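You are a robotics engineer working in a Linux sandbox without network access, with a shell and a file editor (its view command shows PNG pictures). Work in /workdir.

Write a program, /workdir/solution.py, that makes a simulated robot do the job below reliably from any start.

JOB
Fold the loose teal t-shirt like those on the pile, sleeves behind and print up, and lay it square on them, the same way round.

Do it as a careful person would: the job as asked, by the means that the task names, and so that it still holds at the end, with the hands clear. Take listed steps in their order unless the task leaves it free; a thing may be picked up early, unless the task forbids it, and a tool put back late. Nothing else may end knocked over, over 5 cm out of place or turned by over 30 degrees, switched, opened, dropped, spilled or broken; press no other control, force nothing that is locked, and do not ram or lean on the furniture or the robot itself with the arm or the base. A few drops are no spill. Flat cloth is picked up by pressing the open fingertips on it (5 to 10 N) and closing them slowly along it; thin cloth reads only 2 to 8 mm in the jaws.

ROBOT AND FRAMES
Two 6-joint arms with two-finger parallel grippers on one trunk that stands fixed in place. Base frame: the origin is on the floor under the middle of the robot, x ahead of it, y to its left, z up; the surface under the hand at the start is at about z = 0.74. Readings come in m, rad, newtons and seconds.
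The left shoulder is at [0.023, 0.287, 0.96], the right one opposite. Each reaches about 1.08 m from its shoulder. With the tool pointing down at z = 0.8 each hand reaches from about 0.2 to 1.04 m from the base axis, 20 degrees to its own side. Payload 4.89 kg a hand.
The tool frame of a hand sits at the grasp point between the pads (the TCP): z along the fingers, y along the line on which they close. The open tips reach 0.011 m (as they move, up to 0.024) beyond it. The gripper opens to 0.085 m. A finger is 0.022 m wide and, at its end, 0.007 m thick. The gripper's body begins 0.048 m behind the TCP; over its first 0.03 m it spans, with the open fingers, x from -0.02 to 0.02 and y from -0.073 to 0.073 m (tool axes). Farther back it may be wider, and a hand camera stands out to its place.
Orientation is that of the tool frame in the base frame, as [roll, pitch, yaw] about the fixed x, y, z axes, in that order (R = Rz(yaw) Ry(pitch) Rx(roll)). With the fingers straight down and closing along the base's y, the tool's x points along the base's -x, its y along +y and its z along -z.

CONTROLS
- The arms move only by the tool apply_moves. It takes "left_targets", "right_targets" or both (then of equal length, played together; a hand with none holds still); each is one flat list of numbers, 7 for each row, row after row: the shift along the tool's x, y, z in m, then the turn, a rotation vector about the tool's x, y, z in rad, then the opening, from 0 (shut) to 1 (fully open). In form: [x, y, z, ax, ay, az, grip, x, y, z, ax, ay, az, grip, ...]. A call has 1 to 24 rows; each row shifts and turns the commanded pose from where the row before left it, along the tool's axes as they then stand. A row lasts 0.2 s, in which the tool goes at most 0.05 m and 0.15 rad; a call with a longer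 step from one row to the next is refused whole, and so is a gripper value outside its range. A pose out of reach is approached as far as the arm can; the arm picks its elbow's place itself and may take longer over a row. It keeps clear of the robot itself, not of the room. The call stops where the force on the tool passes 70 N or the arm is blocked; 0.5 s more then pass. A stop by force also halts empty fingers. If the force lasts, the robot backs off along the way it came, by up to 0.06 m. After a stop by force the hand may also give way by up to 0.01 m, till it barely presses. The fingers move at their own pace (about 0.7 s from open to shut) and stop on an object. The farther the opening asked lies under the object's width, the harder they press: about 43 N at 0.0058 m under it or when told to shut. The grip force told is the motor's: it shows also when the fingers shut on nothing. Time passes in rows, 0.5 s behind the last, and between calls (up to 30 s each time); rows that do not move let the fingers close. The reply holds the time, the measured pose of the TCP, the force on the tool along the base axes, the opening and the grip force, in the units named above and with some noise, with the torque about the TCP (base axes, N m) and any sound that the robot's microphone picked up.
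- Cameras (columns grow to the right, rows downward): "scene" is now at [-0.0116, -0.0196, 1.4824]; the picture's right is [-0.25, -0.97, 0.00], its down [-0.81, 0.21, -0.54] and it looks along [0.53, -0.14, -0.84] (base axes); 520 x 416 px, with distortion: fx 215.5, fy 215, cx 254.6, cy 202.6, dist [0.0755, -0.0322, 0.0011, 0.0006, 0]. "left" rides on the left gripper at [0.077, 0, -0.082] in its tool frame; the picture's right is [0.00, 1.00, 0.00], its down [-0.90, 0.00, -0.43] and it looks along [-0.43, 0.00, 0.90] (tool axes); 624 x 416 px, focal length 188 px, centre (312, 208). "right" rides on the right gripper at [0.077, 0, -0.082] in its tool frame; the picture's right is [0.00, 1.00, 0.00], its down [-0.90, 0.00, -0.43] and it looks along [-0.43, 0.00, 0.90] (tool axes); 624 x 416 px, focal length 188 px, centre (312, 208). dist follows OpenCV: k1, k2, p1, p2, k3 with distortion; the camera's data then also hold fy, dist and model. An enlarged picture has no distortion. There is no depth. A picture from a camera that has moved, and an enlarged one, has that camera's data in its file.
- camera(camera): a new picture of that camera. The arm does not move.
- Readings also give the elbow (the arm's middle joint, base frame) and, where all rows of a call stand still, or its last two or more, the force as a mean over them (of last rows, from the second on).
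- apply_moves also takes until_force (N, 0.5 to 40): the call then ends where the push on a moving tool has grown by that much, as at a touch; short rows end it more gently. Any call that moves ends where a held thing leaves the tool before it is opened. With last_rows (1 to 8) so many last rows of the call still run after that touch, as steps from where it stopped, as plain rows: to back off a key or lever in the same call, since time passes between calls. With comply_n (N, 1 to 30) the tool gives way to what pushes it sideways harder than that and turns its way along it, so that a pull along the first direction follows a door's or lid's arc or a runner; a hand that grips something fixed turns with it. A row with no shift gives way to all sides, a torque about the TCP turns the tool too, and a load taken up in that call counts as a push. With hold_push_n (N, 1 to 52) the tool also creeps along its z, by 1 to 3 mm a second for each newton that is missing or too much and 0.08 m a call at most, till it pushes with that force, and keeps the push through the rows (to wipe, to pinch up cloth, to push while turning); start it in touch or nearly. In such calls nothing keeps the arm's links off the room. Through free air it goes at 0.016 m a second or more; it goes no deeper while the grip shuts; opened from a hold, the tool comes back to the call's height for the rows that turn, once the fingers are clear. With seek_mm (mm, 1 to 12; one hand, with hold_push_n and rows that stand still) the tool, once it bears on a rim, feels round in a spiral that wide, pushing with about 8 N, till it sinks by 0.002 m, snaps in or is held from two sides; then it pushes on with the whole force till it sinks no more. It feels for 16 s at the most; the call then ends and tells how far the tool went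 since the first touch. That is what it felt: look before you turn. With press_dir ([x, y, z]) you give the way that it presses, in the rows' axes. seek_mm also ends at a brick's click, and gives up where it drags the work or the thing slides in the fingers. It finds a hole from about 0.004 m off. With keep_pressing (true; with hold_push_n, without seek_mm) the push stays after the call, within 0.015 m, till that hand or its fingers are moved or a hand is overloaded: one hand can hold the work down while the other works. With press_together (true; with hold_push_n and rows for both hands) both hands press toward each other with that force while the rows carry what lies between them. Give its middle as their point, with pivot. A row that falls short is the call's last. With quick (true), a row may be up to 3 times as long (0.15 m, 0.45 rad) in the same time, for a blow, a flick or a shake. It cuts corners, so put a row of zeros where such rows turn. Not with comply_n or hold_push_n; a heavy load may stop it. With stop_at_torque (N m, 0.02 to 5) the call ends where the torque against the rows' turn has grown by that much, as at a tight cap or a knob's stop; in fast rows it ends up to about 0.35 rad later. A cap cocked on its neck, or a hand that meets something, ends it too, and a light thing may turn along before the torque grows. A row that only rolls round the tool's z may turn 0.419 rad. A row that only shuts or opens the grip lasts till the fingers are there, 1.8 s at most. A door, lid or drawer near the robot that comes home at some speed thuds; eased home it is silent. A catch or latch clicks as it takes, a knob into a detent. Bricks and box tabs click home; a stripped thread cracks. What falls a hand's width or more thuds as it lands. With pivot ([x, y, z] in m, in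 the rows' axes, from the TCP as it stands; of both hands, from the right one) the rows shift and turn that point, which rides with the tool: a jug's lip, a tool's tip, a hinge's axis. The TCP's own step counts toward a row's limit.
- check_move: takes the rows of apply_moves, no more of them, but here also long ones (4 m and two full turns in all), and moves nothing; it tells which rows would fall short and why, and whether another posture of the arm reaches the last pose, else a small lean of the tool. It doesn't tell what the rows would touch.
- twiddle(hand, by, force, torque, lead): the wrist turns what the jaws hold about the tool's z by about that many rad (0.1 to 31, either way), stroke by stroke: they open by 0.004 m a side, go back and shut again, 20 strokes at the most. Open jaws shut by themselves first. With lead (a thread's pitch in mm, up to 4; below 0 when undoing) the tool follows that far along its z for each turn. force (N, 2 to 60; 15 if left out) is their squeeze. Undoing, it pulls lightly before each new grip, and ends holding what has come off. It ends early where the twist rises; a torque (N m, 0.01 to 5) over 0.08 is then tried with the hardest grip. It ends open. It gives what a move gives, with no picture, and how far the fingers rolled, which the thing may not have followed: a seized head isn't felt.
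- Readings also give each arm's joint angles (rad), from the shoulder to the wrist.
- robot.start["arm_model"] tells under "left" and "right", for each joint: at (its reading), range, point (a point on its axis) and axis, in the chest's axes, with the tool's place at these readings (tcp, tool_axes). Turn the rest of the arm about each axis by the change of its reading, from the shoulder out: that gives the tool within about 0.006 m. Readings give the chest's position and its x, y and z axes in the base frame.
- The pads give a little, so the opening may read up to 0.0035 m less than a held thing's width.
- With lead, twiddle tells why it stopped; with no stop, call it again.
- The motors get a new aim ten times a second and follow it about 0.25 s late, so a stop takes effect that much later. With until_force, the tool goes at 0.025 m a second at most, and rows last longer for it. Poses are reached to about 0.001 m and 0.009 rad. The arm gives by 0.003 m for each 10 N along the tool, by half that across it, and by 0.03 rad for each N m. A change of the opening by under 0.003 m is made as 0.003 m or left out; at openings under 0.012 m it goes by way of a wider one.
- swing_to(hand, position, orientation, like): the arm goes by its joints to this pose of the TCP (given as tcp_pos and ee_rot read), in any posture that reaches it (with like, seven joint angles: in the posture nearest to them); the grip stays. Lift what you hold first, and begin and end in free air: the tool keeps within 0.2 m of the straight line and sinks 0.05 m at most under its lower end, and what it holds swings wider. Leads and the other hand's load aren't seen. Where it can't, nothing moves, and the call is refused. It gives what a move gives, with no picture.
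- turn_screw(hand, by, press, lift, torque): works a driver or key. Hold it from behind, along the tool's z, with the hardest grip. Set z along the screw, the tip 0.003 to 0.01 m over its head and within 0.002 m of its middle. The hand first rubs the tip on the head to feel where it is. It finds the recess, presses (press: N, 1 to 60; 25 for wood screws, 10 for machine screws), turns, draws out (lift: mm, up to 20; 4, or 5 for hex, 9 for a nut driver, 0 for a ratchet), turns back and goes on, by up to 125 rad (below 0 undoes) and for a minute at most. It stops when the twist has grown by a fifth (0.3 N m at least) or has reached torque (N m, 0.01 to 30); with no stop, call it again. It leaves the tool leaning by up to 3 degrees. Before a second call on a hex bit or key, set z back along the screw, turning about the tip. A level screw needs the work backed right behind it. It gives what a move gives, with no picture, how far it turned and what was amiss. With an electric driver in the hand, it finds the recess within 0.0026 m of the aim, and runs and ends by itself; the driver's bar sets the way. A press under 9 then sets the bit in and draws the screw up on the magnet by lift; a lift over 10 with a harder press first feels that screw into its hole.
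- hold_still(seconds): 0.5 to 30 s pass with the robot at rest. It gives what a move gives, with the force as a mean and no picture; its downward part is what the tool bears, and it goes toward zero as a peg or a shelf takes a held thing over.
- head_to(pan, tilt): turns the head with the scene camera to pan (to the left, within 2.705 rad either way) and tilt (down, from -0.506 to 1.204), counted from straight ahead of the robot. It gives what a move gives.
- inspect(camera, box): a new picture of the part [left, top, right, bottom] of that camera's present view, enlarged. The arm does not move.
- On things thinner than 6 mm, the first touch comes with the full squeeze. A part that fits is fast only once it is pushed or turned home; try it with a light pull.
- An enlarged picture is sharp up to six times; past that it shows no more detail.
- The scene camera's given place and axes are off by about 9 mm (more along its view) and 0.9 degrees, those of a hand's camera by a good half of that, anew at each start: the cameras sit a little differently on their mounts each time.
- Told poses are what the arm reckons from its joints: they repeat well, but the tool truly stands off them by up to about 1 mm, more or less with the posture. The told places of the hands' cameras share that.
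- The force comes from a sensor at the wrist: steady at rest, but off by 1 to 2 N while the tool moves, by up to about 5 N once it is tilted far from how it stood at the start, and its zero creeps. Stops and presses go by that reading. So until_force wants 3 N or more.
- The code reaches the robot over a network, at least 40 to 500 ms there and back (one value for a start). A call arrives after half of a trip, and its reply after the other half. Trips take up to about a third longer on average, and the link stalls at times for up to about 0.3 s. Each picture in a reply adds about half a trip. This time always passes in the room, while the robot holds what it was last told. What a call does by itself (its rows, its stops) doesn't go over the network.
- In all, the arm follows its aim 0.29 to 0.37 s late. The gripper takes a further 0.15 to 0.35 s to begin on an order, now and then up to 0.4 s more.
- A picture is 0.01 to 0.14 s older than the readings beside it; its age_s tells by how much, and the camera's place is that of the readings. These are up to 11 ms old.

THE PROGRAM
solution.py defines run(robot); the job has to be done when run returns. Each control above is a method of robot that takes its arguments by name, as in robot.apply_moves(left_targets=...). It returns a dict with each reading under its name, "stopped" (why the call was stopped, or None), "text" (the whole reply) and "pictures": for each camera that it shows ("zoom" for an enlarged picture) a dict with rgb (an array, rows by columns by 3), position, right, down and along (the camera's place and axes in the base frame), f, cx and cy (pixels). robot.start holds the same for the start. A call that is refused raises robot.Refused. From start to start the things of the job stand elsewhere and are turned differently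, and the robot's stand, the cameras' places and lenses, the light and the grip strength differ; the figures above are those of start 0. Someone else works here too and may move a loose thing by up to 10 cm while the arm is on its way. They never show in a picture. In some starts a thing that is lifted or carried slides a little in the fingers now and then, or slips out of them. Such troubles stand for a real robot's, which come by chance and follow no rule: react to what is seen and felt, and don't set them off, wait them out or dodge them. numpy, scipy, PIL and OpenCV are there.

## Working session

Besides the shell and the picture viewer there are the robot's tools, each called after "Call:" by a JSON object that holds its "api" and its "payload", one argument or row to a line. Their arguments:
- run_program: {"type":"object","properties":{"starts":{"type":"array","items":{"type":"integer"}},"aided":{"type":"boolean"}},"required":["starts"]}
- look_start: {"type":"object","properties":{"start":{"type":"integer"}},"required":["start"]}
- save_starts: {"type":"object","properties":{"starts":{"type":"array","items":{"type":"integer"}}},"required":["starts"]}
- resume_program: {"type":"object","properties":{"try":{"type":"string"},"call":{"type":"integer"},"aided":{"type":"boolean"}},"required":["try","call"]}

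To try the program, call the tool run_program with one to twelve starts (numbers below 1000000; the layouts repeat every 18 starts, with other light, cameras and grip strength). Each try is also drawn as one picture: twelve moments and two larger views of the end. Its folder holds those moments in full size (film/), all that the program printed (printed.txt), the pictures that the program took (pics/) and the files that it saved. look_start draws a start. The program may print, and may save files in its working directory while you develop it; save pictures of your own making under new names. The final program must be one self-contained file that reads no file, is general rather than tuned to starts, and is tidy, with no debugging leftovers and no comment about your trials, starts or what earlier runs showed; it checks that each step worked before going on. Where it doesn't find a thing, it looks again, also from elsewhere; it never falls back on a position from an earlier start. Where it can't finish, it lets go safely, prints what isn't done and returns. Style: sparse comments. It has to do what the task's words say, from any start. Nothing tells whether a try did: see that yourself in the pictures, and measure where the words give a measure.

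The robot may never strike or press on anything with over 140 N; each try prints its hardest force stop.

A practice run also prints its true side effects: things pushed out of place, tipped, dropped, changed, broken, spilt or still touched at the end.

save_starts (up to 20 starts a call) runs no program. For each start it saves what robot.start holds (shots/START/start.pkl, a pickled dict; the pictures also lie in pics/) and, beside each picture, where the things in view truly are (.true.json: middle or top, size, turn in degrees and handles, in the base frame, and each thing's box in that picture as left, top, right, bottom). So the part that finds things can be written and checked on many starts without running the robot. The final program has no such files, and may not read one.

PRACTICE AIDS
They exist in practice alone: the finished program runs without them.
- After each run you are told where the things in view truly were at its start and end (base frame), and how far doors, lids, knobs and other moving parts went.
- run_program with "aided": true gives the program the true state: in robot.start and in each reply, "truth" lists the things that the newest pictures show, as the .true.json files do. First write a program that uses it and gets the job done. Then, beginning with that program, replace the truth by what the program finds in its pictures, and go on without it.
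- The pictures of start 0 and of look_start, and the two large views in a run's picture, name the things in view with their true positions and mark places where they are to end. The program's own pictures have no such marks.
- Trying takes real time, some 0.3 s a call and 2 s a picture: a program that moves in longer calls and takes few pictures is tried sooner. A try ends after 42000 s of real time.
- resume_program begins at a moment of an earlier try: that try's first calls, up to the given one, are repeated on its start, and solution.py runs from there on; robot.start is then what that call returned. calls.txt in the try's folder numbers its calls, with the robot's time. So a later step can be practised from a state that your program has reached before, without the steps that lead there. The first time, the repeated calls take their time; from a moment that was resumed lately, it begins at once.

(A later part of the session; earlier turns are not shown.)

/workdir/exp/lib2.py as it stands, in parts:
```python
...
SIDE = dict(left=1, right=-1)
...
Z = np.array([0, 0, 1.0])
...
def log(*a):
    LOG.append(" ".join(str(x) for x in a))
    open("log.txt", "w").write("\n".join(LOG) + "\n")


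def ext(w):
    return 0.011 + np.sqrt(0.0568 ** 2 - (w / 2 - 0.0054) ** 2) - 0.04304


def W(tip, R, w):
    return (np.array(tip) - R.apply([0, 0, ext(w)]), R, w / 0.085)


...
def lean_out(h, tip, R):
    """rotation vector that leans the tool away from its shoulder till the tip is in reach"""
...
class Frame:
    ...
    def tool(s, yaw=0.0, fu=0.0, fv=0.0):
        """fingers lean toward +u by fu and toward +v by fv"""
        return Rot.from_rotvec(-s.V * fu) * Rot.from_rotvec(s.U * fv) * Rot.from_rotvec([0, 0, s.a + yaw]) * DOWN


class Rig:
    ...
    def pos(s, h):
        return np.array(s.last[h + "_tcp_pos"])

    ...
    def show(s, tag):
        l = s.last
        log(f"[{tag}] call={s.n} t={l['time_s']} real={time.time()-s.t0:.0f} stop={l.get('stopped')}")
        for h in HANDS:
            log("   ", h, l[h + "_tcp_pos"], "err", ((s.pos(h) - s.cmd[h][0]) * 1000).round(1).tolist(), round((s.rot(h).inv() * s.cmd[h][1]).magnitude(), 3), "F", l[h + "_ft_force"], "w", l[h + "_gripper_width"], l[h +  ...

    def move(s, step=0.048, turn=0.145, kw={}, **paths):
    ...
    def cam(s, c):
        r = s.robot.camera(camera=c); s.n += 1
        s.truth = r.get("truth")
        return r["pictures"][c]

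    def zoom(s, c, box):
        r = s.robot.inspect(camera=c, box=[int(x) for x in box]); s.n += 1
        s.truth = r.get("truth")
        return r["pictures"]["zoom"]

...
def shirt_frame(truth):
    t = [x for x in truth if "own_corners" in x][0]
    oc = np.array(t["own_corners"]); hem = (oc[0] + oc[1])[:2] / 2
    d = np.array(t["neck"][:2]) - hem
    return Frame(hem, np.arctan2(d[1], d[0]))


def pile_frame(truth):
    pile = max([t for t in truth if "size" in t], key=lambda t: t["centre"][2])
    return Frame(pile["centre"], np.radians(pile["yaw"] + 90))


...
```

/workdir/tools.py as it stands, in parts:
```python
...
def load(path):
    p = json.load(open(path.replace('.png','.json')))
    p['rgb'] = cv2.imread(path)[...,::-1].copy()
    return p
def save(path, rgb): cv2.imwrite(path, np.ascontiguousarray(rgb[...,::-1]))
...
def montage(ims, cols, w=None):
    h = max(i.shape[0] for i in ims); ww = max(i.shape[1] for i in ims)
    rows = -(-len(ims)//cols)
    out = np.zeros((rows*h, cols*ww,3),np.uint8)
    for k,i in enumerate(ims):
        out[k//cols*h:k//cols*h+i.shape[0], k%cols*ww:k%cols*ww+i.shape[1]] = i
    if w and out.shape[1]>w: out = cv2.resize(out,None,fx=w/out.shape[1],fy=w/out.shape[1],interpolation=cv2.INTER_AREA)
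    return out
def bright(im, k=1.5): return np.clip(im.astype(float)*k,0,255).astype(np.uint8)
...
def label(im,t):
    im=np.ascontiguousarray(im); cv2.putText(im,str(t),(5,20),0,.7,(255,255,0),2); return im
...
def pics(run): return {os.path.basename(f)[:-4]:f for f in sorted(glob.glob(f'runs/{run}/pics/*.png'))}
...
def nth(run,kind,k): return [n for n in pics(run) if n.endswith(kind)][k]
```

View /workdir/v/a.png

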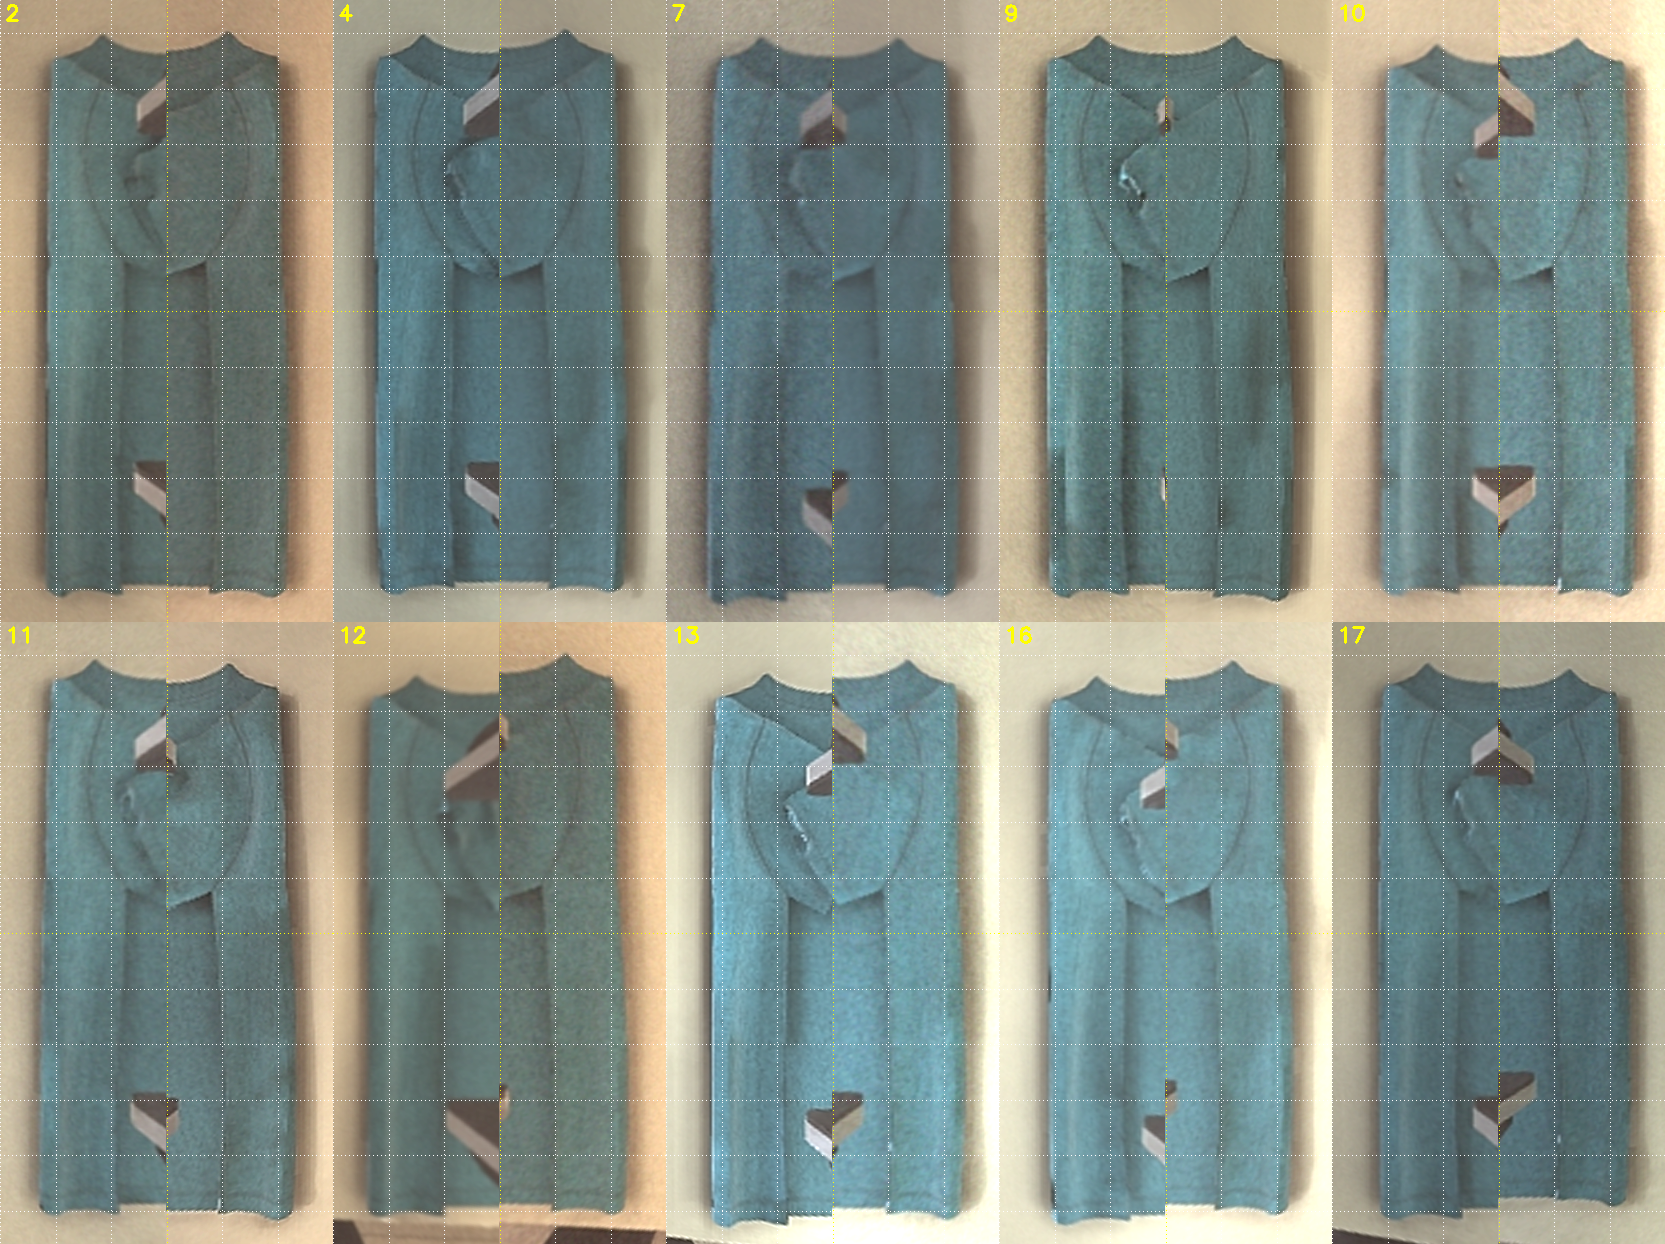

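View /workdir/v/b.png

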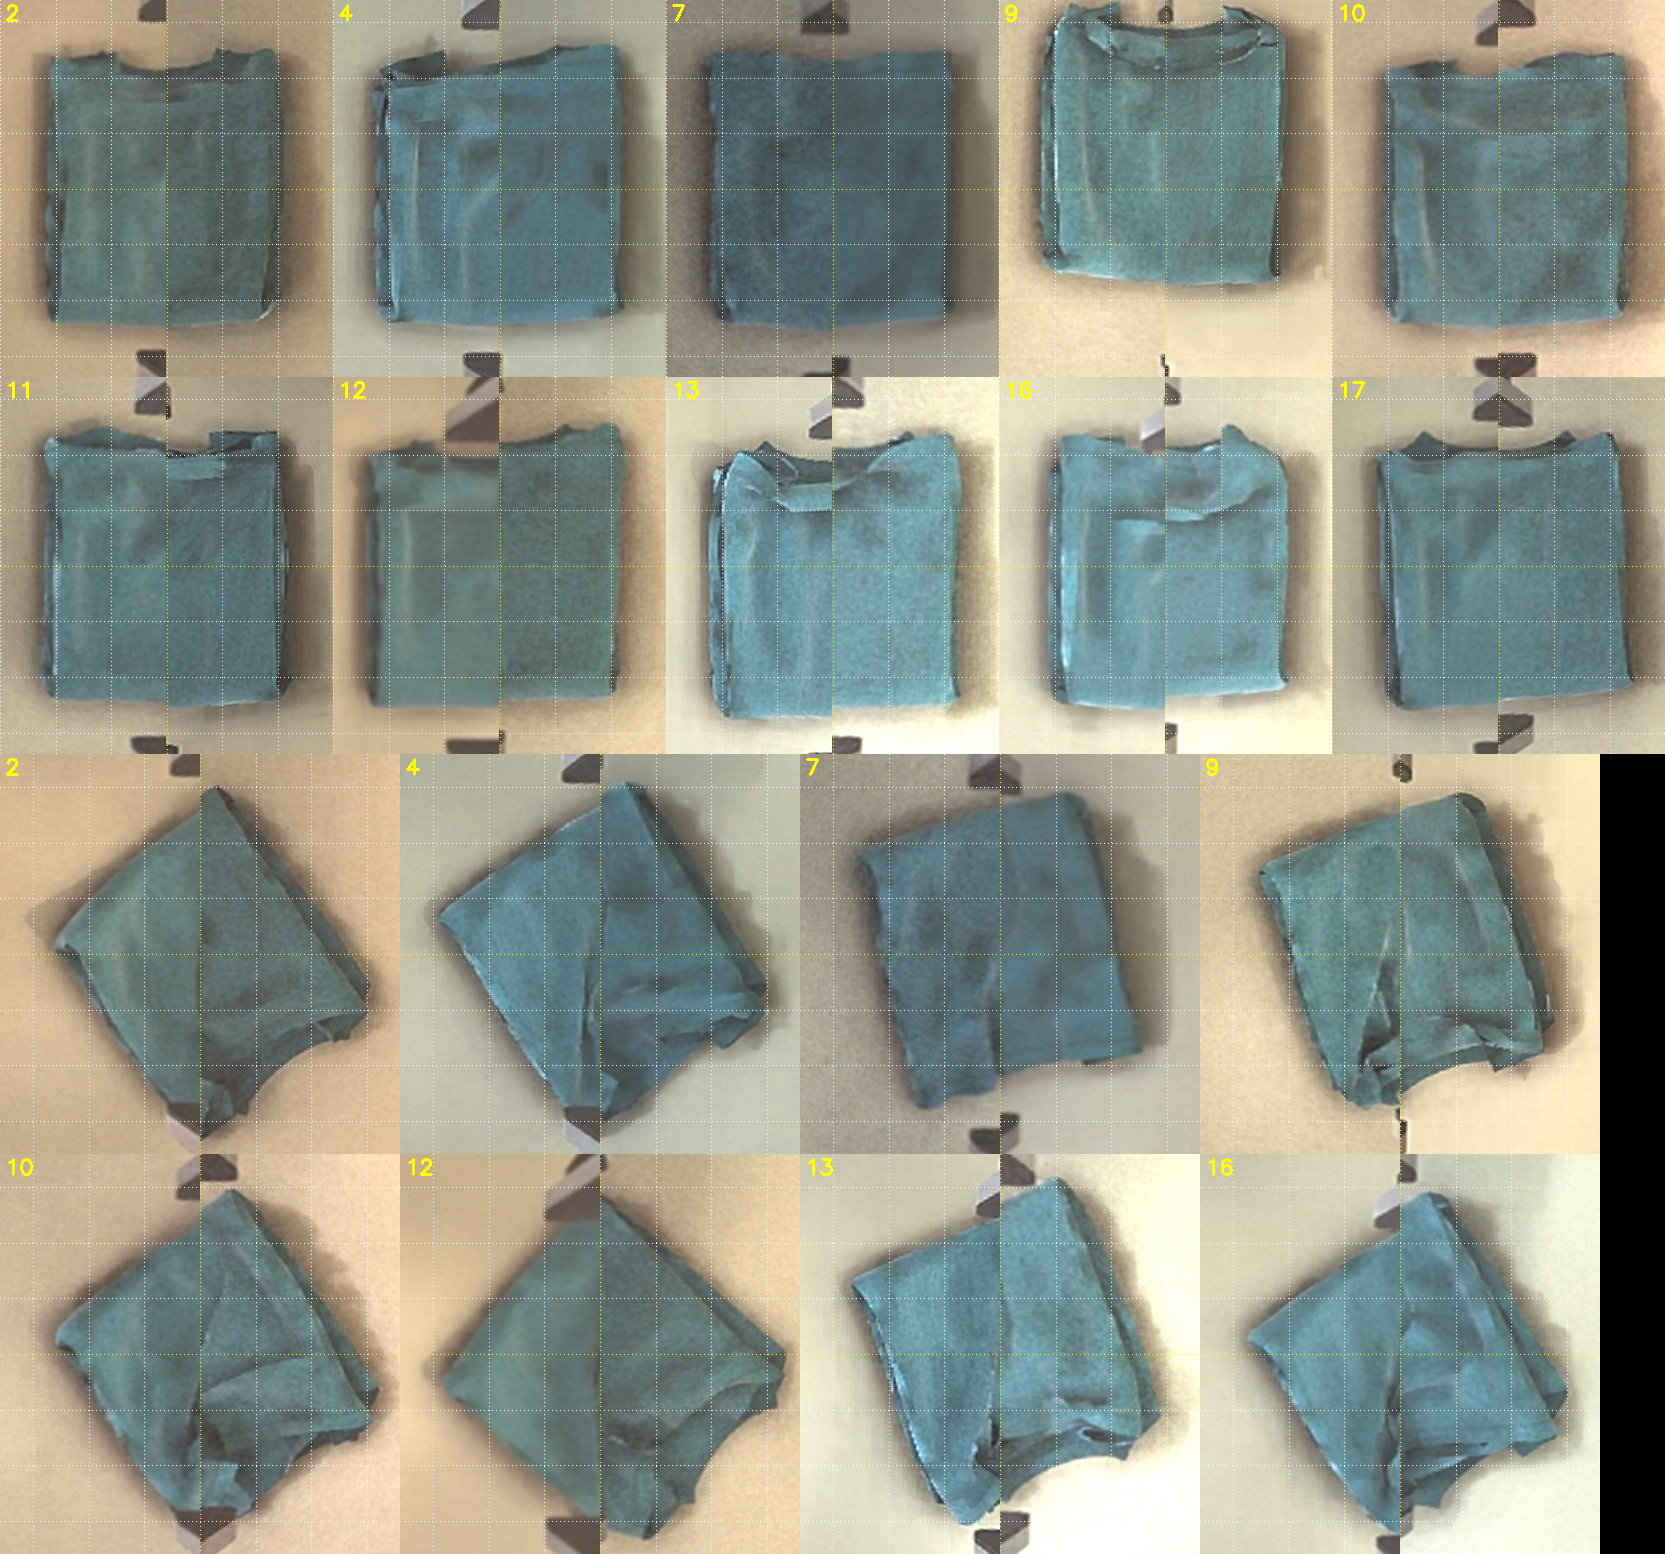

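```bash
cd /workdir; python3 - <<'EOF'
import re
for s in [2,4,7,9,10,11,12,13,16,17]:
    L=open(f'runs/006_start{s}/log.txt').read().split('\n')
    print(s,L[0])
    out=[]
    for i,l in enumerate(L):
        m=re.match(r'\[(.*?)\]',l)
        if m:
            f=lambda x:(re.search(r'F \[.*, (.*?)\] w (\S+) (\S+)',x).groups())
            a,b=f(L[i+1]),f(L[i+2])
            if m.group(1) in('end','carried'): continue
            out.append(f"{m.group(1)}:F{a[0]}/{b[0]}"+(f" w{float(a[1])*1000:.1f}/{float(b[1])*1000:.1f}" if m.group(1) in('pinched','over','gripped','lifted','laid') else ''))
    print('   ',' | '.join(out))
EOF
python3 -c "
from tools import *
ims=[]
for s in [7,13,11,17]:
    run=f'006_start{s}'; P=pics(run); Z=[n for n in P if n.endswith('zoom')]
    for n in [Z[-7],Z[-6],Z[-4],Z[-3],Z[-2]]:
        im=bright(load(P[n])['rgb'],1.5); im=cv2.resize(im,(375,290),interpolation=cv2.INTER_AREA); ims.append(label(im,f'{s} {n}'))
save('v/a.png',montage(ims,5))
"
```

```text
2 VARIANT ((0.033, 0.0015, 0.016, 0.05), 3, ('tilt', 0.035), 'sweep')
    pressed:F3.3/2.4 | pinched:F3.1/3.0 w4.0/4.8 | over:F0.6/0.2 w4.0/4.4 | pressed:F3.8/2.6 | pinched:F5.5/3.1 w4.8/3.2 | over:F0.6/0.4 w4.8/3.2 | pressed:F5.8/5.0 | pinched:F6.8/5.4 w4.0/6.4 | over:F2.3/1.1 w3.6/3.2 | touch:F0.4/0.4 | twisted:F0.2/2.7 | pressed:F7.8/10.7 | gripped:F12.3/18.2 w7.6/7.2 | lifted:F-0.1/0.2 w2.8/6.0 | laid:F1.6/4.0 w2.8/6.0
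4 VARIANT ((0.033, 0.0005, 0.013, 0.05), 6, ('tilt', 0.025), 'back')
    pressed:F5.2/2.3 | pinched:F5.3/3.4 w2.9/4.4 | over:F1.2/0.8 w2.9/4.4 | pressed:F4.9/2.2 | pinched:F6.4/2.4 w4.4/3.6 | over:F0.4/0.9 w4.4/3.6 | pressed:F9.7/7.9 | pinched:F12.2/8.9 w5.1/3.6 | over:F2.5/3.5 w2.9/3.6 | touch:F-0.2/0.2 | twisted:F0.2/5.8 | pressed:F10.7/13.1 | gripped:F13.7/16.1 w5.1/7.2 | lifted:F-0.3/0.4 w2.1/6.8 | laid:F1.0/1.5 w2.1/6.5
7 VARIANT ((0.024, 0.0015, 0.016, 0.04), 10, ('flat', 0.035), 'sweep')
    pressed:F2.0/3.1 | pinched:F2.9/2.6 w3.1/4.8 | over:F0.7/0.3 w3.1/4.8 | pressed:F2.7/2.5 | pinched:F4.5/2.6 w3.9/3.1 | over:F0.4/0.2 w3.9/3.1 | pressed:F4.8/4.8 | pinched:F5.2/6.1 w3.1/4.8 | over:F1.1/0.8 w3.1/4.8 | touch:F-0.6/0.2 | twisted:F-0.4/9.8 | pressed:F7.8/17.6 | gripped:F7.4/17.5 w8.4/10.1 | lifted:F-1.1/-1.1 w7.6/8.7 | laid:F4.9/5.1 w7.6/9.2
9 VARIANT ((0.042, 0.001, 0.016, 0.06), 6, ('scoop', 0.045), 'back')
    pressed:F3.7/2.3 | pinched:F4.3/2.2 w3.6/3.6 | over:F0.3/1.0 w3.6/3.6 | pressed:F4.2/2.7 | pinched:F4.6/3.6 w4.0/3.2 | over:F0.7/0.0 w4.4/3.2 | pressed:F8.4/6.6 | pinched:F9.2/8.2 w7.1/7.1 | over:F2.0/1.9 w6.7/7.1 | touch:F0.1/0.6 | twisted:F0.2/5.3 | OFF left:F0.4/0.6 | OFF right:F0.4/0.6 | pressed:F0.4/0.6 | gripped:F15.9/16.0 w0.0/2.7 | lifted:F-1.2/-1.3 w0.0/2.3 | laid:F0.0/1.7 w0.0/2.3
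10 VARIANT ((0.024, 0.0005, 0.013, 0.04), 3, ('scoop', 0.03), 'back')
    pressed:F2.6/2.3 | pinched:F3.0/2.7 w3.5/4.8 | over:F0.1/0.2 w3.5/4.8 | pressed:F3.7/3.8 | pinched:F2.5/3.2 w4.4/3.3 | over:F0.2/0.8 w4.4/3.3 | pressed:F8.9/7.7 | pinched:F9.0/8.5 w3.5/3.5 | over:F2.7/1.7 w3.5/3.5 | touch:F-0.1/0.1 | twisted:F0.0/3.3 | pressed:F-1.2/1.8 | gripped:F5.7/17.3 w5.3/6.8 | lifted:F-1.1/-0.7 w4.0/4.8 | OFF left:F-1.1/0.7 | OFF right:F-1.1/0.7 | laid:F-1.1/0.7 w3.5/4.4 | OFF left:F-1.0/0.7 | OFF right:F-1.0/0.7 | OFF left:F-0.8/0.8 | OFF right:F-0.8/0.8
11 VARIANT ((0.028, 0.001, 0.014, 0.05), 0, ('scoop', 0.035), 'back')
    pressed:F1.9/2.9 | pinched:F2.9/2.8 w2.5/3.2 | over:F1.3/0.7 w2.5/3.2 | pressed:F2.6/3.0 | pinched:F3.5/3.4 w3.2/3.2 | over:F1.6/1.7 w2.7/3.2 | pressed:F6.6/7.0 | pinched:F9.2/8.3 w4.0/4.0 | over:F2.3/2.7 w4.0/4.0 | pressed:F1.7/-0.1 | gripped:F12.7/10.6 w8.5/8.0 | lifted:F-0.3/-0.8 w7.5/7.5 | laid:F1.8/2.2 w7.5/7.3
12 VARIANT ((0.033, 0.001, 0.02, 0.05), 2, ('flat', 0.025), 'up')
    pressed:F3.1/3.8 | pinched:F2.9/3.1 w3.2/4.1 | over:F0.9/0.6 w3.2/4.1 | pressed:F3.2/3.9 | pinched:F3.7/2.5 w4.4/3.2 | over:F0.5/0.8 w4.4/3.2 | pressed:F6.4/6.8 | pinched:F6.3/10.1 w5.6/6.5 | over:F1.5/2.1 w4.4/3.6 | touch:F0.3/0.9 | twisted:F0.5/2.5 | pressed:F9.9/4.1 | gripped:F9.9/1.7 w4.4/0.3 | lifted:F-0.5/0.1 w2.4/0.3 | OFF left:F-0.4/-0.7 | OFF right:F-0.4/-0.7 | laid:F0.1/1.1 w2.4/0.0
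13 VARIANT ((0.033, 0.001, 0.016, 0.0), 6, ('tilt', 0.045), 'sweep')
    pressed:F1.6/3.7 | pinched:F2.7/4.7 w4.4/4.4 | over:F0.4/0.7 w4.4/4.4 | pressed:F2.9/3.5 | pinched:F4.3/4.8 w4.1/3.3 | over:F0.8/0.7 w4.1/3.3 | pressed:F5.0/7.2 | pinched:F8.3/8.8 w4.1/7.0 | over:F1.0/1.4 w3.7/3.7 | touch:F-0.2/0.2 | twisted:F-0.2/6.1 | pressed:F7.0/11.0 | gripped:F10.6/14.9 w11.1/10.0 | lifted:F-1.1/-0.3 w10.4/8.1 | laid:F4.3/1.3 w9.6/8.1
16 VARIANT ((0.024, 0.001, 0.016, 0.0), 4, ('tilt', 0.035), 'up')
    pressed:F2.9/1.5 | pinched:F2.9/2.7 w3.2/4.0 | over:F0.6/0.6 w3.2/4.0 | pressed:F3.5/2.3 | pinched:F4.3/2.3 w4.3/3.2 | over:F0.6/1.0 w4.3/3.2 | pressed:F5.8/4.9 | pinched:F8.0/6.4 w4.3/4.0 | over:F1.2/1.7 w4.3/4.0 | touch:F0.2/-0.1 | twisted:F-0.2/4.6 | pressed:F8.4/12.5 | gripped:F11.9/14.2 w5.2/9.2 | lifted:F-0.8/-0.5 w4.9/8.8 | laid:F2.4/3.7 w3.6/8.5
17 VARIANT ((0.033, 0.001, 0.011, 0.05), 0, ('tilt', 0.035), 'sweep')
    pressed:F3.9/5.0 | pinched:F3.3/4.3 w2.8/3.6 | over:F0.9/0.4 w2.8/3.6 | pressed:F3.1/3.3 | pinched:F4.3/3.5 w3.6/3.1 | over:F1.2/0.7 w3.6/3.1 | pressed:F6.9/7.7 | pinched:F9.4/9.1 w4.5/4.8 | over:F4.0/2.8 w3.9/4.5 | pressed:F7.1/7.3 | gripped:F12.3/12.0 w10.4/8.1 | lifted:F-0.8/-0.3 w9.5/7.6 | laid:F4.6/3.1 w10.1/7.6
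```

View /workdir/v/a.png

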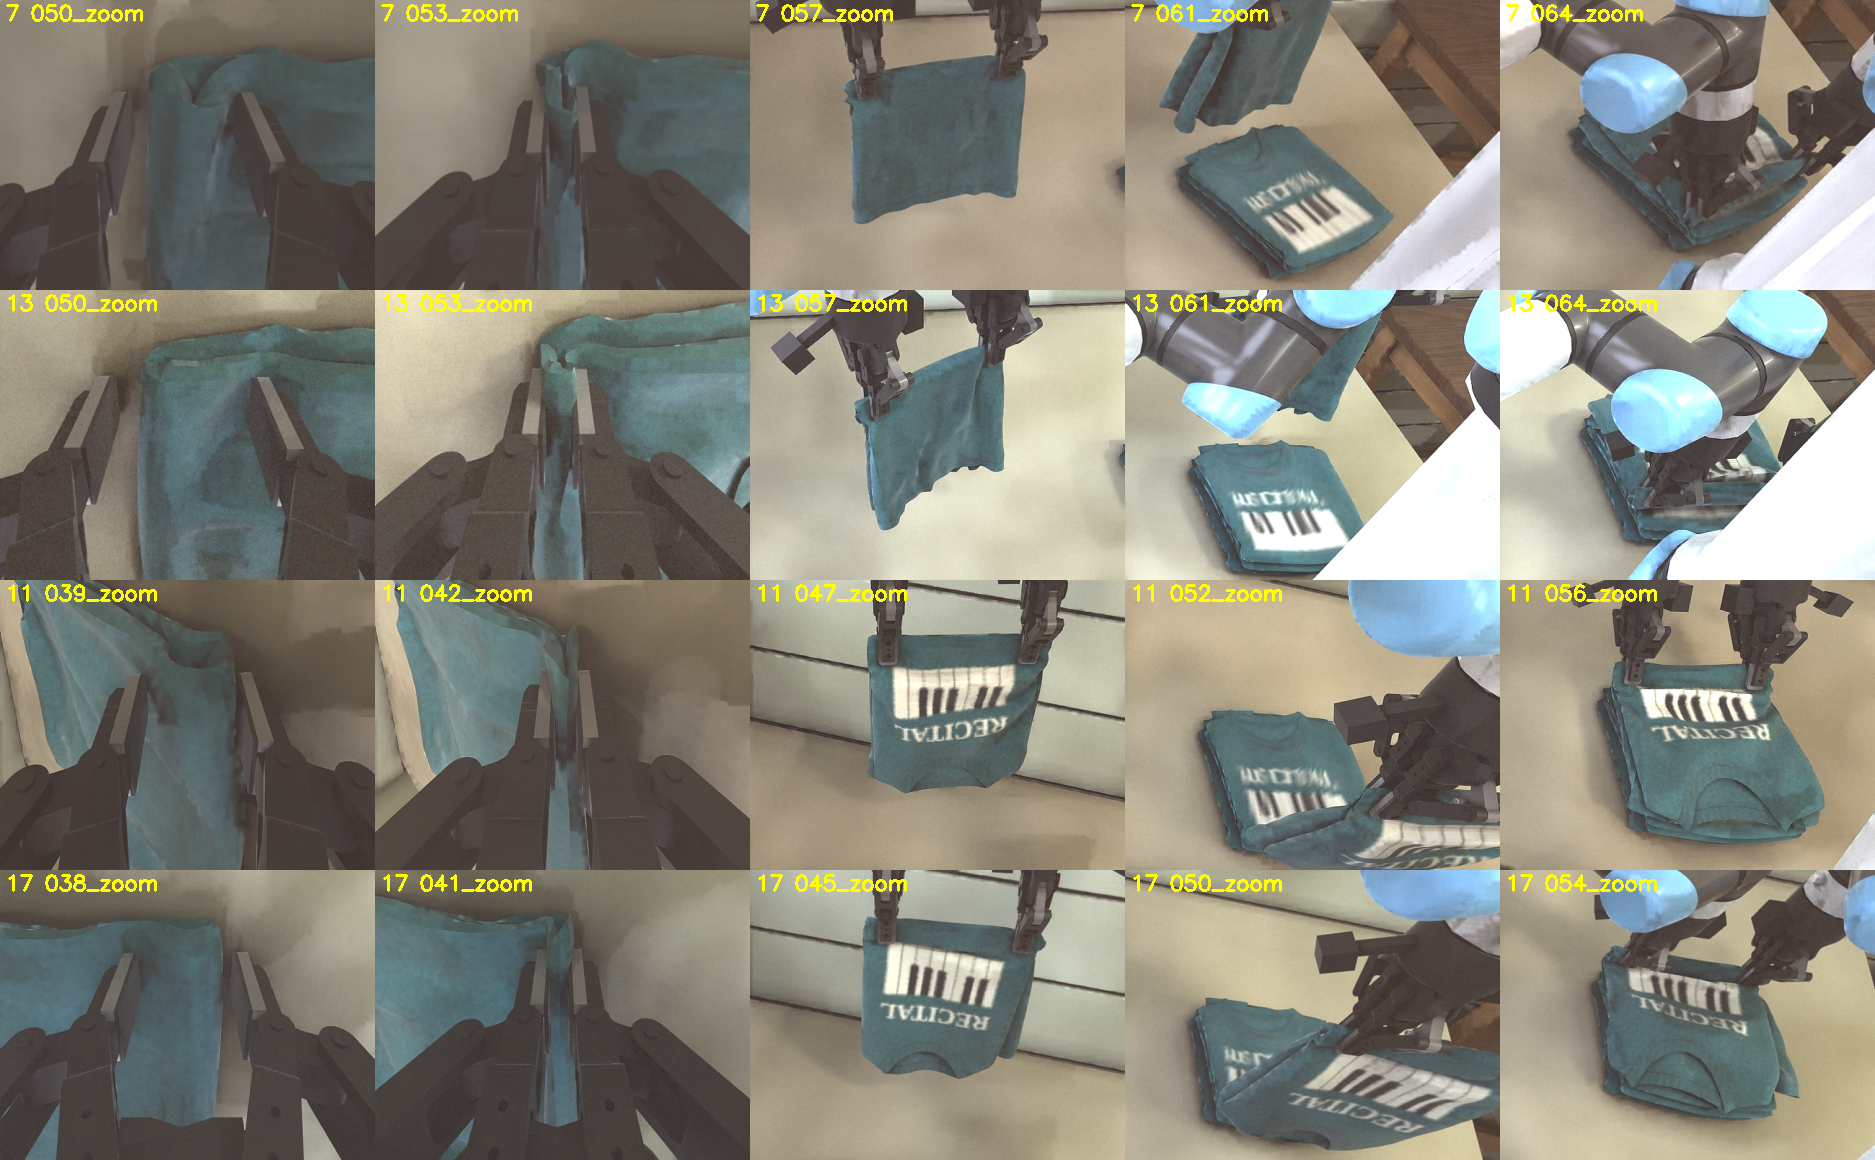

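```bash
cd /workdir; for s in 7 11 17 2 16 4; do echo "== $s"; grep -A2 -E "TRUTH (packet|carried|laid|end)" runs/006_start$s/log.txt | grep -v own | grep -v '^--'; grep leans runs/006_start$s/log.txt; done; grep -A3 OFF runs/006_start{9,12}/log.txt | cut -c1-250 | head -30
```

```text
== 7
TRUTH packet centre [0.36, -0.002, 0.011] top 0.039 neck [0.477, -0.001, 0.002] 
    corners [[0.262, -0.11, 0.009], [0.488, -0.11, 0.018], [0.489, 0.107, 0.008], [0.259, 0.103, 0.011]] 
TRUTH carried centre [0.148, 0.0, 0.209] top 0.323 neck [0.159, -0.001, 0.081] 
    corners [[0.127, 0.098, 0.098], [0.112, -0.104, 0.091], [0.161, -0.102, 0.271], [0.191, 0.092, 0.107]] 
TRUTH laid centre [-0.012, -0.0, 0.074] top 0.104 neck [0.111, -0.008, 0.064] 
    corners [[-0.096, 0.105, 0.074], [-0.094, -0.108, 0.067], [0.095, -0.121, 0.068], [0.091, 0.118, 0.075]] 
TRUTH end centre [-0.037, 0.0, 0.072] top 0.091 neck [0.086, -0.007, 0.066] 
    corners [[-0.145, 0.099, 0.061], [-0.146, -0.098, 0.066], [0.078, -0.124, 0.067], [0.074, 0.12, 0.066]] 
leans 0.0 [[0.0, -0.0], [0.0, 0.0]]
leans 0.65 [[20.0, -21.0], [20.0, 0.0]]
leans 0.53 [[-20.0, -7.0], [0.0, 0.0]]
== 11
TRUTH packet centre [0.359, -0.003, 0.011] top 0.036 neck [0.475, 0.001, 0.002] 
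    corners [[0.253, 0.103, 0.022], [0.261, -0.112, 0.024], [0.491, -0.103, 0.012], [0.482, 0.103, 0.002]] 
TRUTH carried centre [-0.144, -0.002, 0.218] top 0.329 neck [-0.15, -0.003, 0.096] 
    corners [[-0.159, 0.099, 0.268], [-0.156, -0.105, 0.284], [-0.102, -0.115, 0.105], [-0.104, 0.107, 0.102]] 
TRUTH laid centre [0.017, -0.002, 0.075] top 0.101 neck [-0.099, -0.003, 0.064] 
    corners [[-0.093, 0.108, 0.061], [-0.094, -0.112, 0.056], [0.108, -0.106, 0.096], [0.109, 0.105, 0.094]] 
TRUTH end centre [0.017, -0.002, 0.074] top 0.098 neck [-0.099, -0.002, 0.064] 
    corners [[-0.093, 0.108, 0.06], [-0.095, -0.111, 0.056], [0.12, -0.108, 0.077], [0.12, 0.105, 0.071]] 
leans 0.22 [[0.0, -0.0], [10.0, 0.0]]
leans 0.17 [[-10.0, -0.0], [0.0, 0.0]]
leans 0.17 [[-40.0, -0.0], [-40.0, 0.0]]
== 17
TRUTH packet centre [0.359, -0.006, 0.01] top 0.033 neck [0.48, 0.003, 0.002] 
    corners [[0.249, 0.094, 0.029], [0.26, -0.12, 0.007], [0.488, -0.104, 0.016], [0.472, 0.105, 0.012]] 
TRUTH carried centre [-0.141, 0.006, 0.221] top 0.328 neck [-0.148, 0.023, 0.09] 
    corners [[-0.155, 0.109, 0.303], [-0.149, -0.109, 0.311], [-0.106, -0.112, 0.123], [-0.108, 0.111, 0.125]] 
TRUTH laid centre [0.018, 0.005, 0.076] top 0.103 neck [-0.108, 0.027, 0.064] 
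    corners [[-0.103, 0.102, 0.071], [-0.091, -0.116, 0.07], [0.093, -0.107, 0.08], [0.101, 0.103, 0.078]] 
TRUTH end centre [0.039, 0.008, 0.073] top 0.097 neck [-0.081, 0.036, 0.064] 
    corners [[-0.08, 0.108, 0.08], [-0.079, -0.12, 0.065], [0.132, -0.106, 0.07], [0.154, 0.104, 0.049]] 
leans 0.17 [[0.0, -0.0], [10.0, 0.0]]
leans 0.0 [[0.0, -0.0], [0.0, 0.0]]
leans 0.17 [[10.0, -0.0], [0.0, 0.0]]
== 2
TRUTH packet centre [0.357, -0.002, 0.011] top 0.042 neck [0.476, -0.002, 0.002] 
    corners [[0.249, 0.103, 0.013], [0.264, -0.108, 0.036], [0.486, -0.104, 0.018], [0.481, 0.105, 0.018]] 
TRUTH carried centre [0.152, -0.002, 0.2] top 0.312 neck [0.163, -0.006, 0.067] 
    corners [[0.083, -0.132, 0.133], [0.187, -0.096, 0.274], [0.227, 0.103, 0.1], [0.131, 0.113, 0.158]] 
TRUTH laid centre [-0.001, -0.002, 0.072] top 0.105 neck [0.127, -0.015, 0.052] 
    corners [[-0.091, -0.111, 0.079], [0.127, -0.074, 0.043], [0.092, 0.146, 0.031], [-0.09, 0.097, 0.072]] 
TRUTH end centre [-0.004, -0.002, 0.071] top 0.107 neck [0.126, -0.013, 0.053] 
    corners [[-0.114, -0.111, 0.069], [0.106, -0.096, 0.057], [0.099, 0.137, 0.035], [-0.095, 0.099, 0.068]] 
leans 0.0 [[0.0, -0.0], [0.0, 0.0]]
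leans 0.45 [[40.0, -0.0], [20.0, 0.0]]
leans 0.0 [[0.0, -0.0], [0.0, 0.0]]
== 16
TRUTH packet centre [0.362, -0.003, 0.011] top 0.049 neck [0.477, -0.001, 0.002] 
    corners [[0.258, 0.103, 0.009], [0.261, -0.111, 0.008], [0.463, -0.104, 0.005], [0.496, 0.093, 0.013]] 
TRUTH carried centre [0.151, -0.011, 0.211] top 0.32 neck [0.164, -0.033, 0.096] 
    corners [[0.085, -0.108, 0.119], [0.142, -0.129, 0.137], [0.182, 0.091, 0.173], [0.126, 0.095, 0.121]] 
TRUTH laid centre [-0.013, -0.018, 0.071] top 0.104 neck [0.101, -0.057, 0.065] 
    corners [[-0.096, -0.11, 0.072], [0.102, -0.117, 0.058], [0.126, 0.097, 0.063], [-0.093, 0.103, 0.079]] 
TRUTH end centre [-0.014, -0.018, 0.071] top 0.105 neck [0.102, -0.057, 0.065] 
    corners [[-0.122, -0.102, 0.088], [0.103, -0.117, 0.057], [0.127, 0.098, 0.062], [-0.095, 0.104, 0.079]] 
leans 0.0 [[0.0, -0.0], [0.0, 0.0]]
leans 0.45 [[40.0, -0.0], [20.0, 0.0]]
leans 0.0 [[0.0, -0.0], [0.0, 0.0]]
== 4
TRUTH packet centre [0.354, -0.003, 0.011] top 0.034 neck [0.47, 0.001, 0.002] 
    corners [[0.25, 0.102, 0.01], [0.256, -0.112, 0.005], [0.487, -0.107, 0.011], [0.471, 0.102, 0.013]] 
TRUTH carried centre [0.151, -0.0, 0.195] top 0.321 neck [0.17, -0.006, 0.071] 
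    corners [[0.108, -0.122, 0.113], [0.18, -0.106, 0.098], [0.193, 0.137, 0.11], [0.125, 0.121, 0.091]] 
TRUTH laid centre [0.003, 0.001, 0.07] top 0.097 neck [0.126, 0.002, 0.059] 
    corners [[-0.106, -0.106, 0.087], [0.088, -0.144, 0.019], [0.08, 0.153, 0.048], [-0.101, 0.101, 0.073]] 
TRUTH end centre [0.004, 0.001, 0.07] top 0.094 neck [0.126, 0.001, 0.058] 
    corners [[-0.112, -0.104, 0.082], [0.088, -0.145, 0.019], [0.091, 0.142, 0.048], [-0.099, 0.104, 0.079]] 
leans 0.0 [[0.0, -0.0], [0.0, 0.0]]
leans 0.98 [[60.0, -7.0], [20.0, 0.0]]
leans 0.7 [[10.0, -0.0], [20.0, 0.0]]
runs/006_start9/log.txt:[OFF left] call=37 t=83.5 real=1985 stop=None
runs/006_start9/log.txt-    left [0.6352, 0.1913, 0.8729] err [27.1, 6.1, 98.5] 0.005 F [-1.8, -0.8, 0.4] w 0.0403 0.1
runs/006_start9/log.txt-    right [0.6639, 0.0221, 0.877] err [14.4, -2.4, 102.6] 0.047 F [-2.3, -0.3, 0.6] w 0.0403 0.0
runs/006_start9/log.txt-time_s: 83.5
--
runs/006_start9/log.txt:[OFF right] call=37 t=83.5 real=1985 stop=None
runs/006_start9/log.txt-    left [0.6352, 0.1913, 0.8729] err [27.1, 6.1, 98.5] 0.005 F [-1.8, -0.8, 0.4] w 0.0403 0.1
runs/006_start9/log.txt-    right [0.6639, 0.0221, 0.877] err [14.4, -2.4, 102.6] 0.047 F [-2.3, -0.3, 0.6] w 0.0403 0.0
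runs/006_start9/log.txt-time_s: 83.5
--
runs/006_start12/log.txt:[OFF left] call=45 t=87.3 real=2273 stop=stopped in row 15 (right hand): the held thing left the tool; the commanded pose is now the measured one
runs/006_start12/log.txt-    left [0.6026, -0.3008, 1.0749] err [-5.2, 10.4, -0.9] 0.024 F [-0.7, 0.2, -0.4] w 0.0024 22.3
runs/006_start12/log.txt-    right [0.6588, -0.4633, 1.0739] err [-10.4, 8.5, -2.5] 0.024 F [0.4, 1.6, -0.7] w 0.0 17.5
runs/006_start12/log.txt-time_s: 87.3
--
runs/006_start12/log.txt:[OFF right] call=45 t=87.3 real=2273 stop=stopped in row 15 (right hand): the held thing left the tool; the commanded pose is now the measured one
runs/006_start12/log.txt-    left [0.6026, -0.3008, 1.0749] err [-5.2, 10.4, -0.9] 0.024 F [-0.7, 0.2, -0.4] w 0.0024 22.3
runs/006_start12/log.txt-    right [0.6588, -0.4633, 1.0739] err [-10.4, 8.5, -2.5] 0.024 F [0.4, 1.6, -0.7] w 0.0 17.5
runs/006_start12/log.txt-time_s: 87.3
```

```bash
cd /workdir; python3 -c "
from tools import *
ims=[]
for s in [7,13,11,17,2,4]:
    run=f'006_start{s}'; P=pics(run)
    n=nth(run,'zoom',-1); im=bright(load(P[n])['rgb'],1.5); im=cv2.resize(im,(470,376),interpolation=cv2.INTER_AREA); ims.append(label(im,f'{s} {n}'))
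    n=nth(run,'left',-1); im=bright(load(P[n])['rgb'],1.5)[100:416,120:515]; im=cv2.resize(im,(470,376),interpolation=cv2.INTER_AREA); ims.append(label(im,f'{s} {n}'))
save('v/b.png',montage(ims,4))
"
```

```text
(no output)
```

View /workdir/v/b.png

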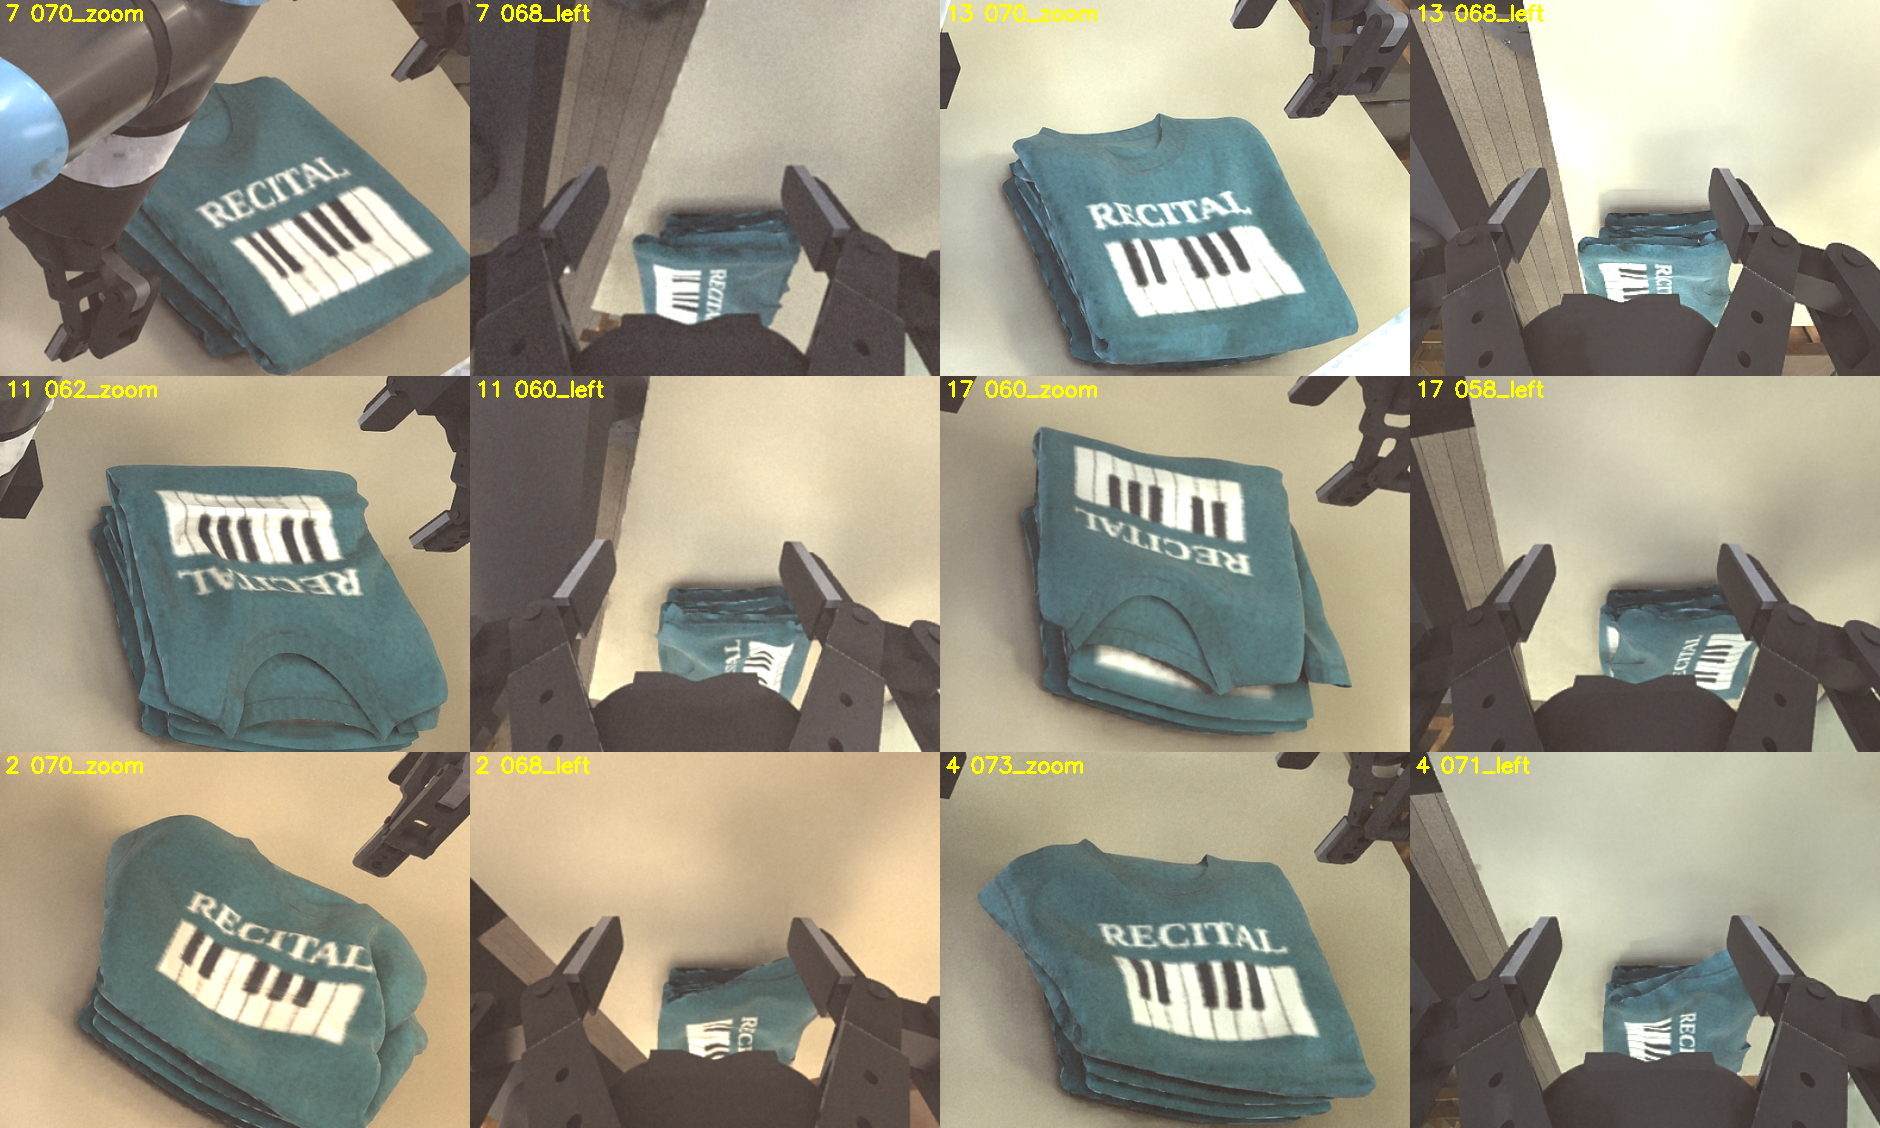

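```bash
cd /workdir; cat > exp/e5.py <<'EOF'


def run(robot):
    g = Rig(robot)
    S, P = shirt_frame(robot.start["truth"]), pile_frame(robot.start["truth"])

    def pose(h, tip, R, w=0.085):
        return W(tip, Rot.from_rotvec(lean_out(h, tip, R)) * R, w)
    for u, v, z, yaw in ((0.12, 0.15, 1.05, 0), (0.25, 0.2, 0.93, np.pi / 2), (0.2, 0.15, 0.93, 0), (0.25, 0.11, 1.02, -np.pi / 2)):
        g.move(**{h: pose(h, S(u, s * v, z), S.tool(s * yaw)) for h, s in SIDE.items()}); g.show("view")
        g.cam("left"); g.cam("right")
    g.cam("scene")
    g.move(left=W(S(0.15, 0.27, 0.765), S.tool(-np.pi / 2), 0.0), right=pose("right", P(0, 0.06, 1.05), P.tool(np.pi / 2))); g.show("pile view")
    g.cam("right"); g.zoom("right", [162, 20, 462, 220])
    g.move(left=W(S(0.15, 0.27, 0.725), S.tool(-np.pi / 2), 0.0), step=0.002, kw=dict(until_force=3)); g.show("table")
    log("table", g.pos("left")[2] - ext(0), g.last["text"])
    g.move(left=(g.pos("left") + Z * 0.1, None, None), right=pose("right", P(0.06, 0.0, 1.05), P.tool(0)))
    g.cam("right")
    g.move(right=W(P(0.03, 0, 0.84), P.tool(0), 0.0))
    g.move(right=W(P(0.03, 0, 0.78), P.tool(0), 0.0), step=0.003, kw=dict(until_force=3)); g.show("pile")
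    log("pile", g.pos("right")[2] - ext(0), g.last["text"])
    g.move(right=(g.pos("right") + Z * 0.1, None, None))
EOF
cat exp/lib2.py exp/e5.py > solution.py; python3 mock.py $(seq 0 17) 2>&1 | grep -v '^[0-9]'; grep -ho '"model": "[a-z_]*"' shots/*/pics/*.json | sort | uniq -c; cat shots/3/pics/000_left.json; python3 -c "
import json,glob
for c in ('left','right','scene'):
    print(c,[ (round(j['f']),'dist' in j) for j in (json.load(open(f'/workdir/shots/{s}/pics/000_{c}.json')) for s in range(18))])"
```

```text
     18 "model": "radial"
{"position": [0.5276, 0.2919, 1.0844], "right": [0.0003, 1.0, -0.0007], "down": [0.903, 0.0001, 0.4297], "along": [0.4297, -0.0007, -0.903], "f": 187.5, "cx": 312.0, "cy": 208.0, "age_s": 0.054}left [(188, False), (188, False), (188, False), (188, False), (188, False), (188, False), (188, False), (188, False), (188, False), (188, False), (188, False), (188, False), (188, False), (188, False), (188, False), (188, False), (188, False), (188, False)]
right [(188, False), (188, False), (188, False), (188, False), (188, False), (188, False), (188, False), (188, False), (188, False), (188, False), (188, False), (188, False), (188, False), (188, False), (188, False), (188, False), (188, False), (188, False)]
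scene [(216, True), (261, True), (219, True), (235, True), (214, True), (219, True), (223, True), (222, True), (226, True), (212, True), (222, True), (213, True), (232, True), (227, True), (256, True), (235, True), (228, True), (227, True)]
```

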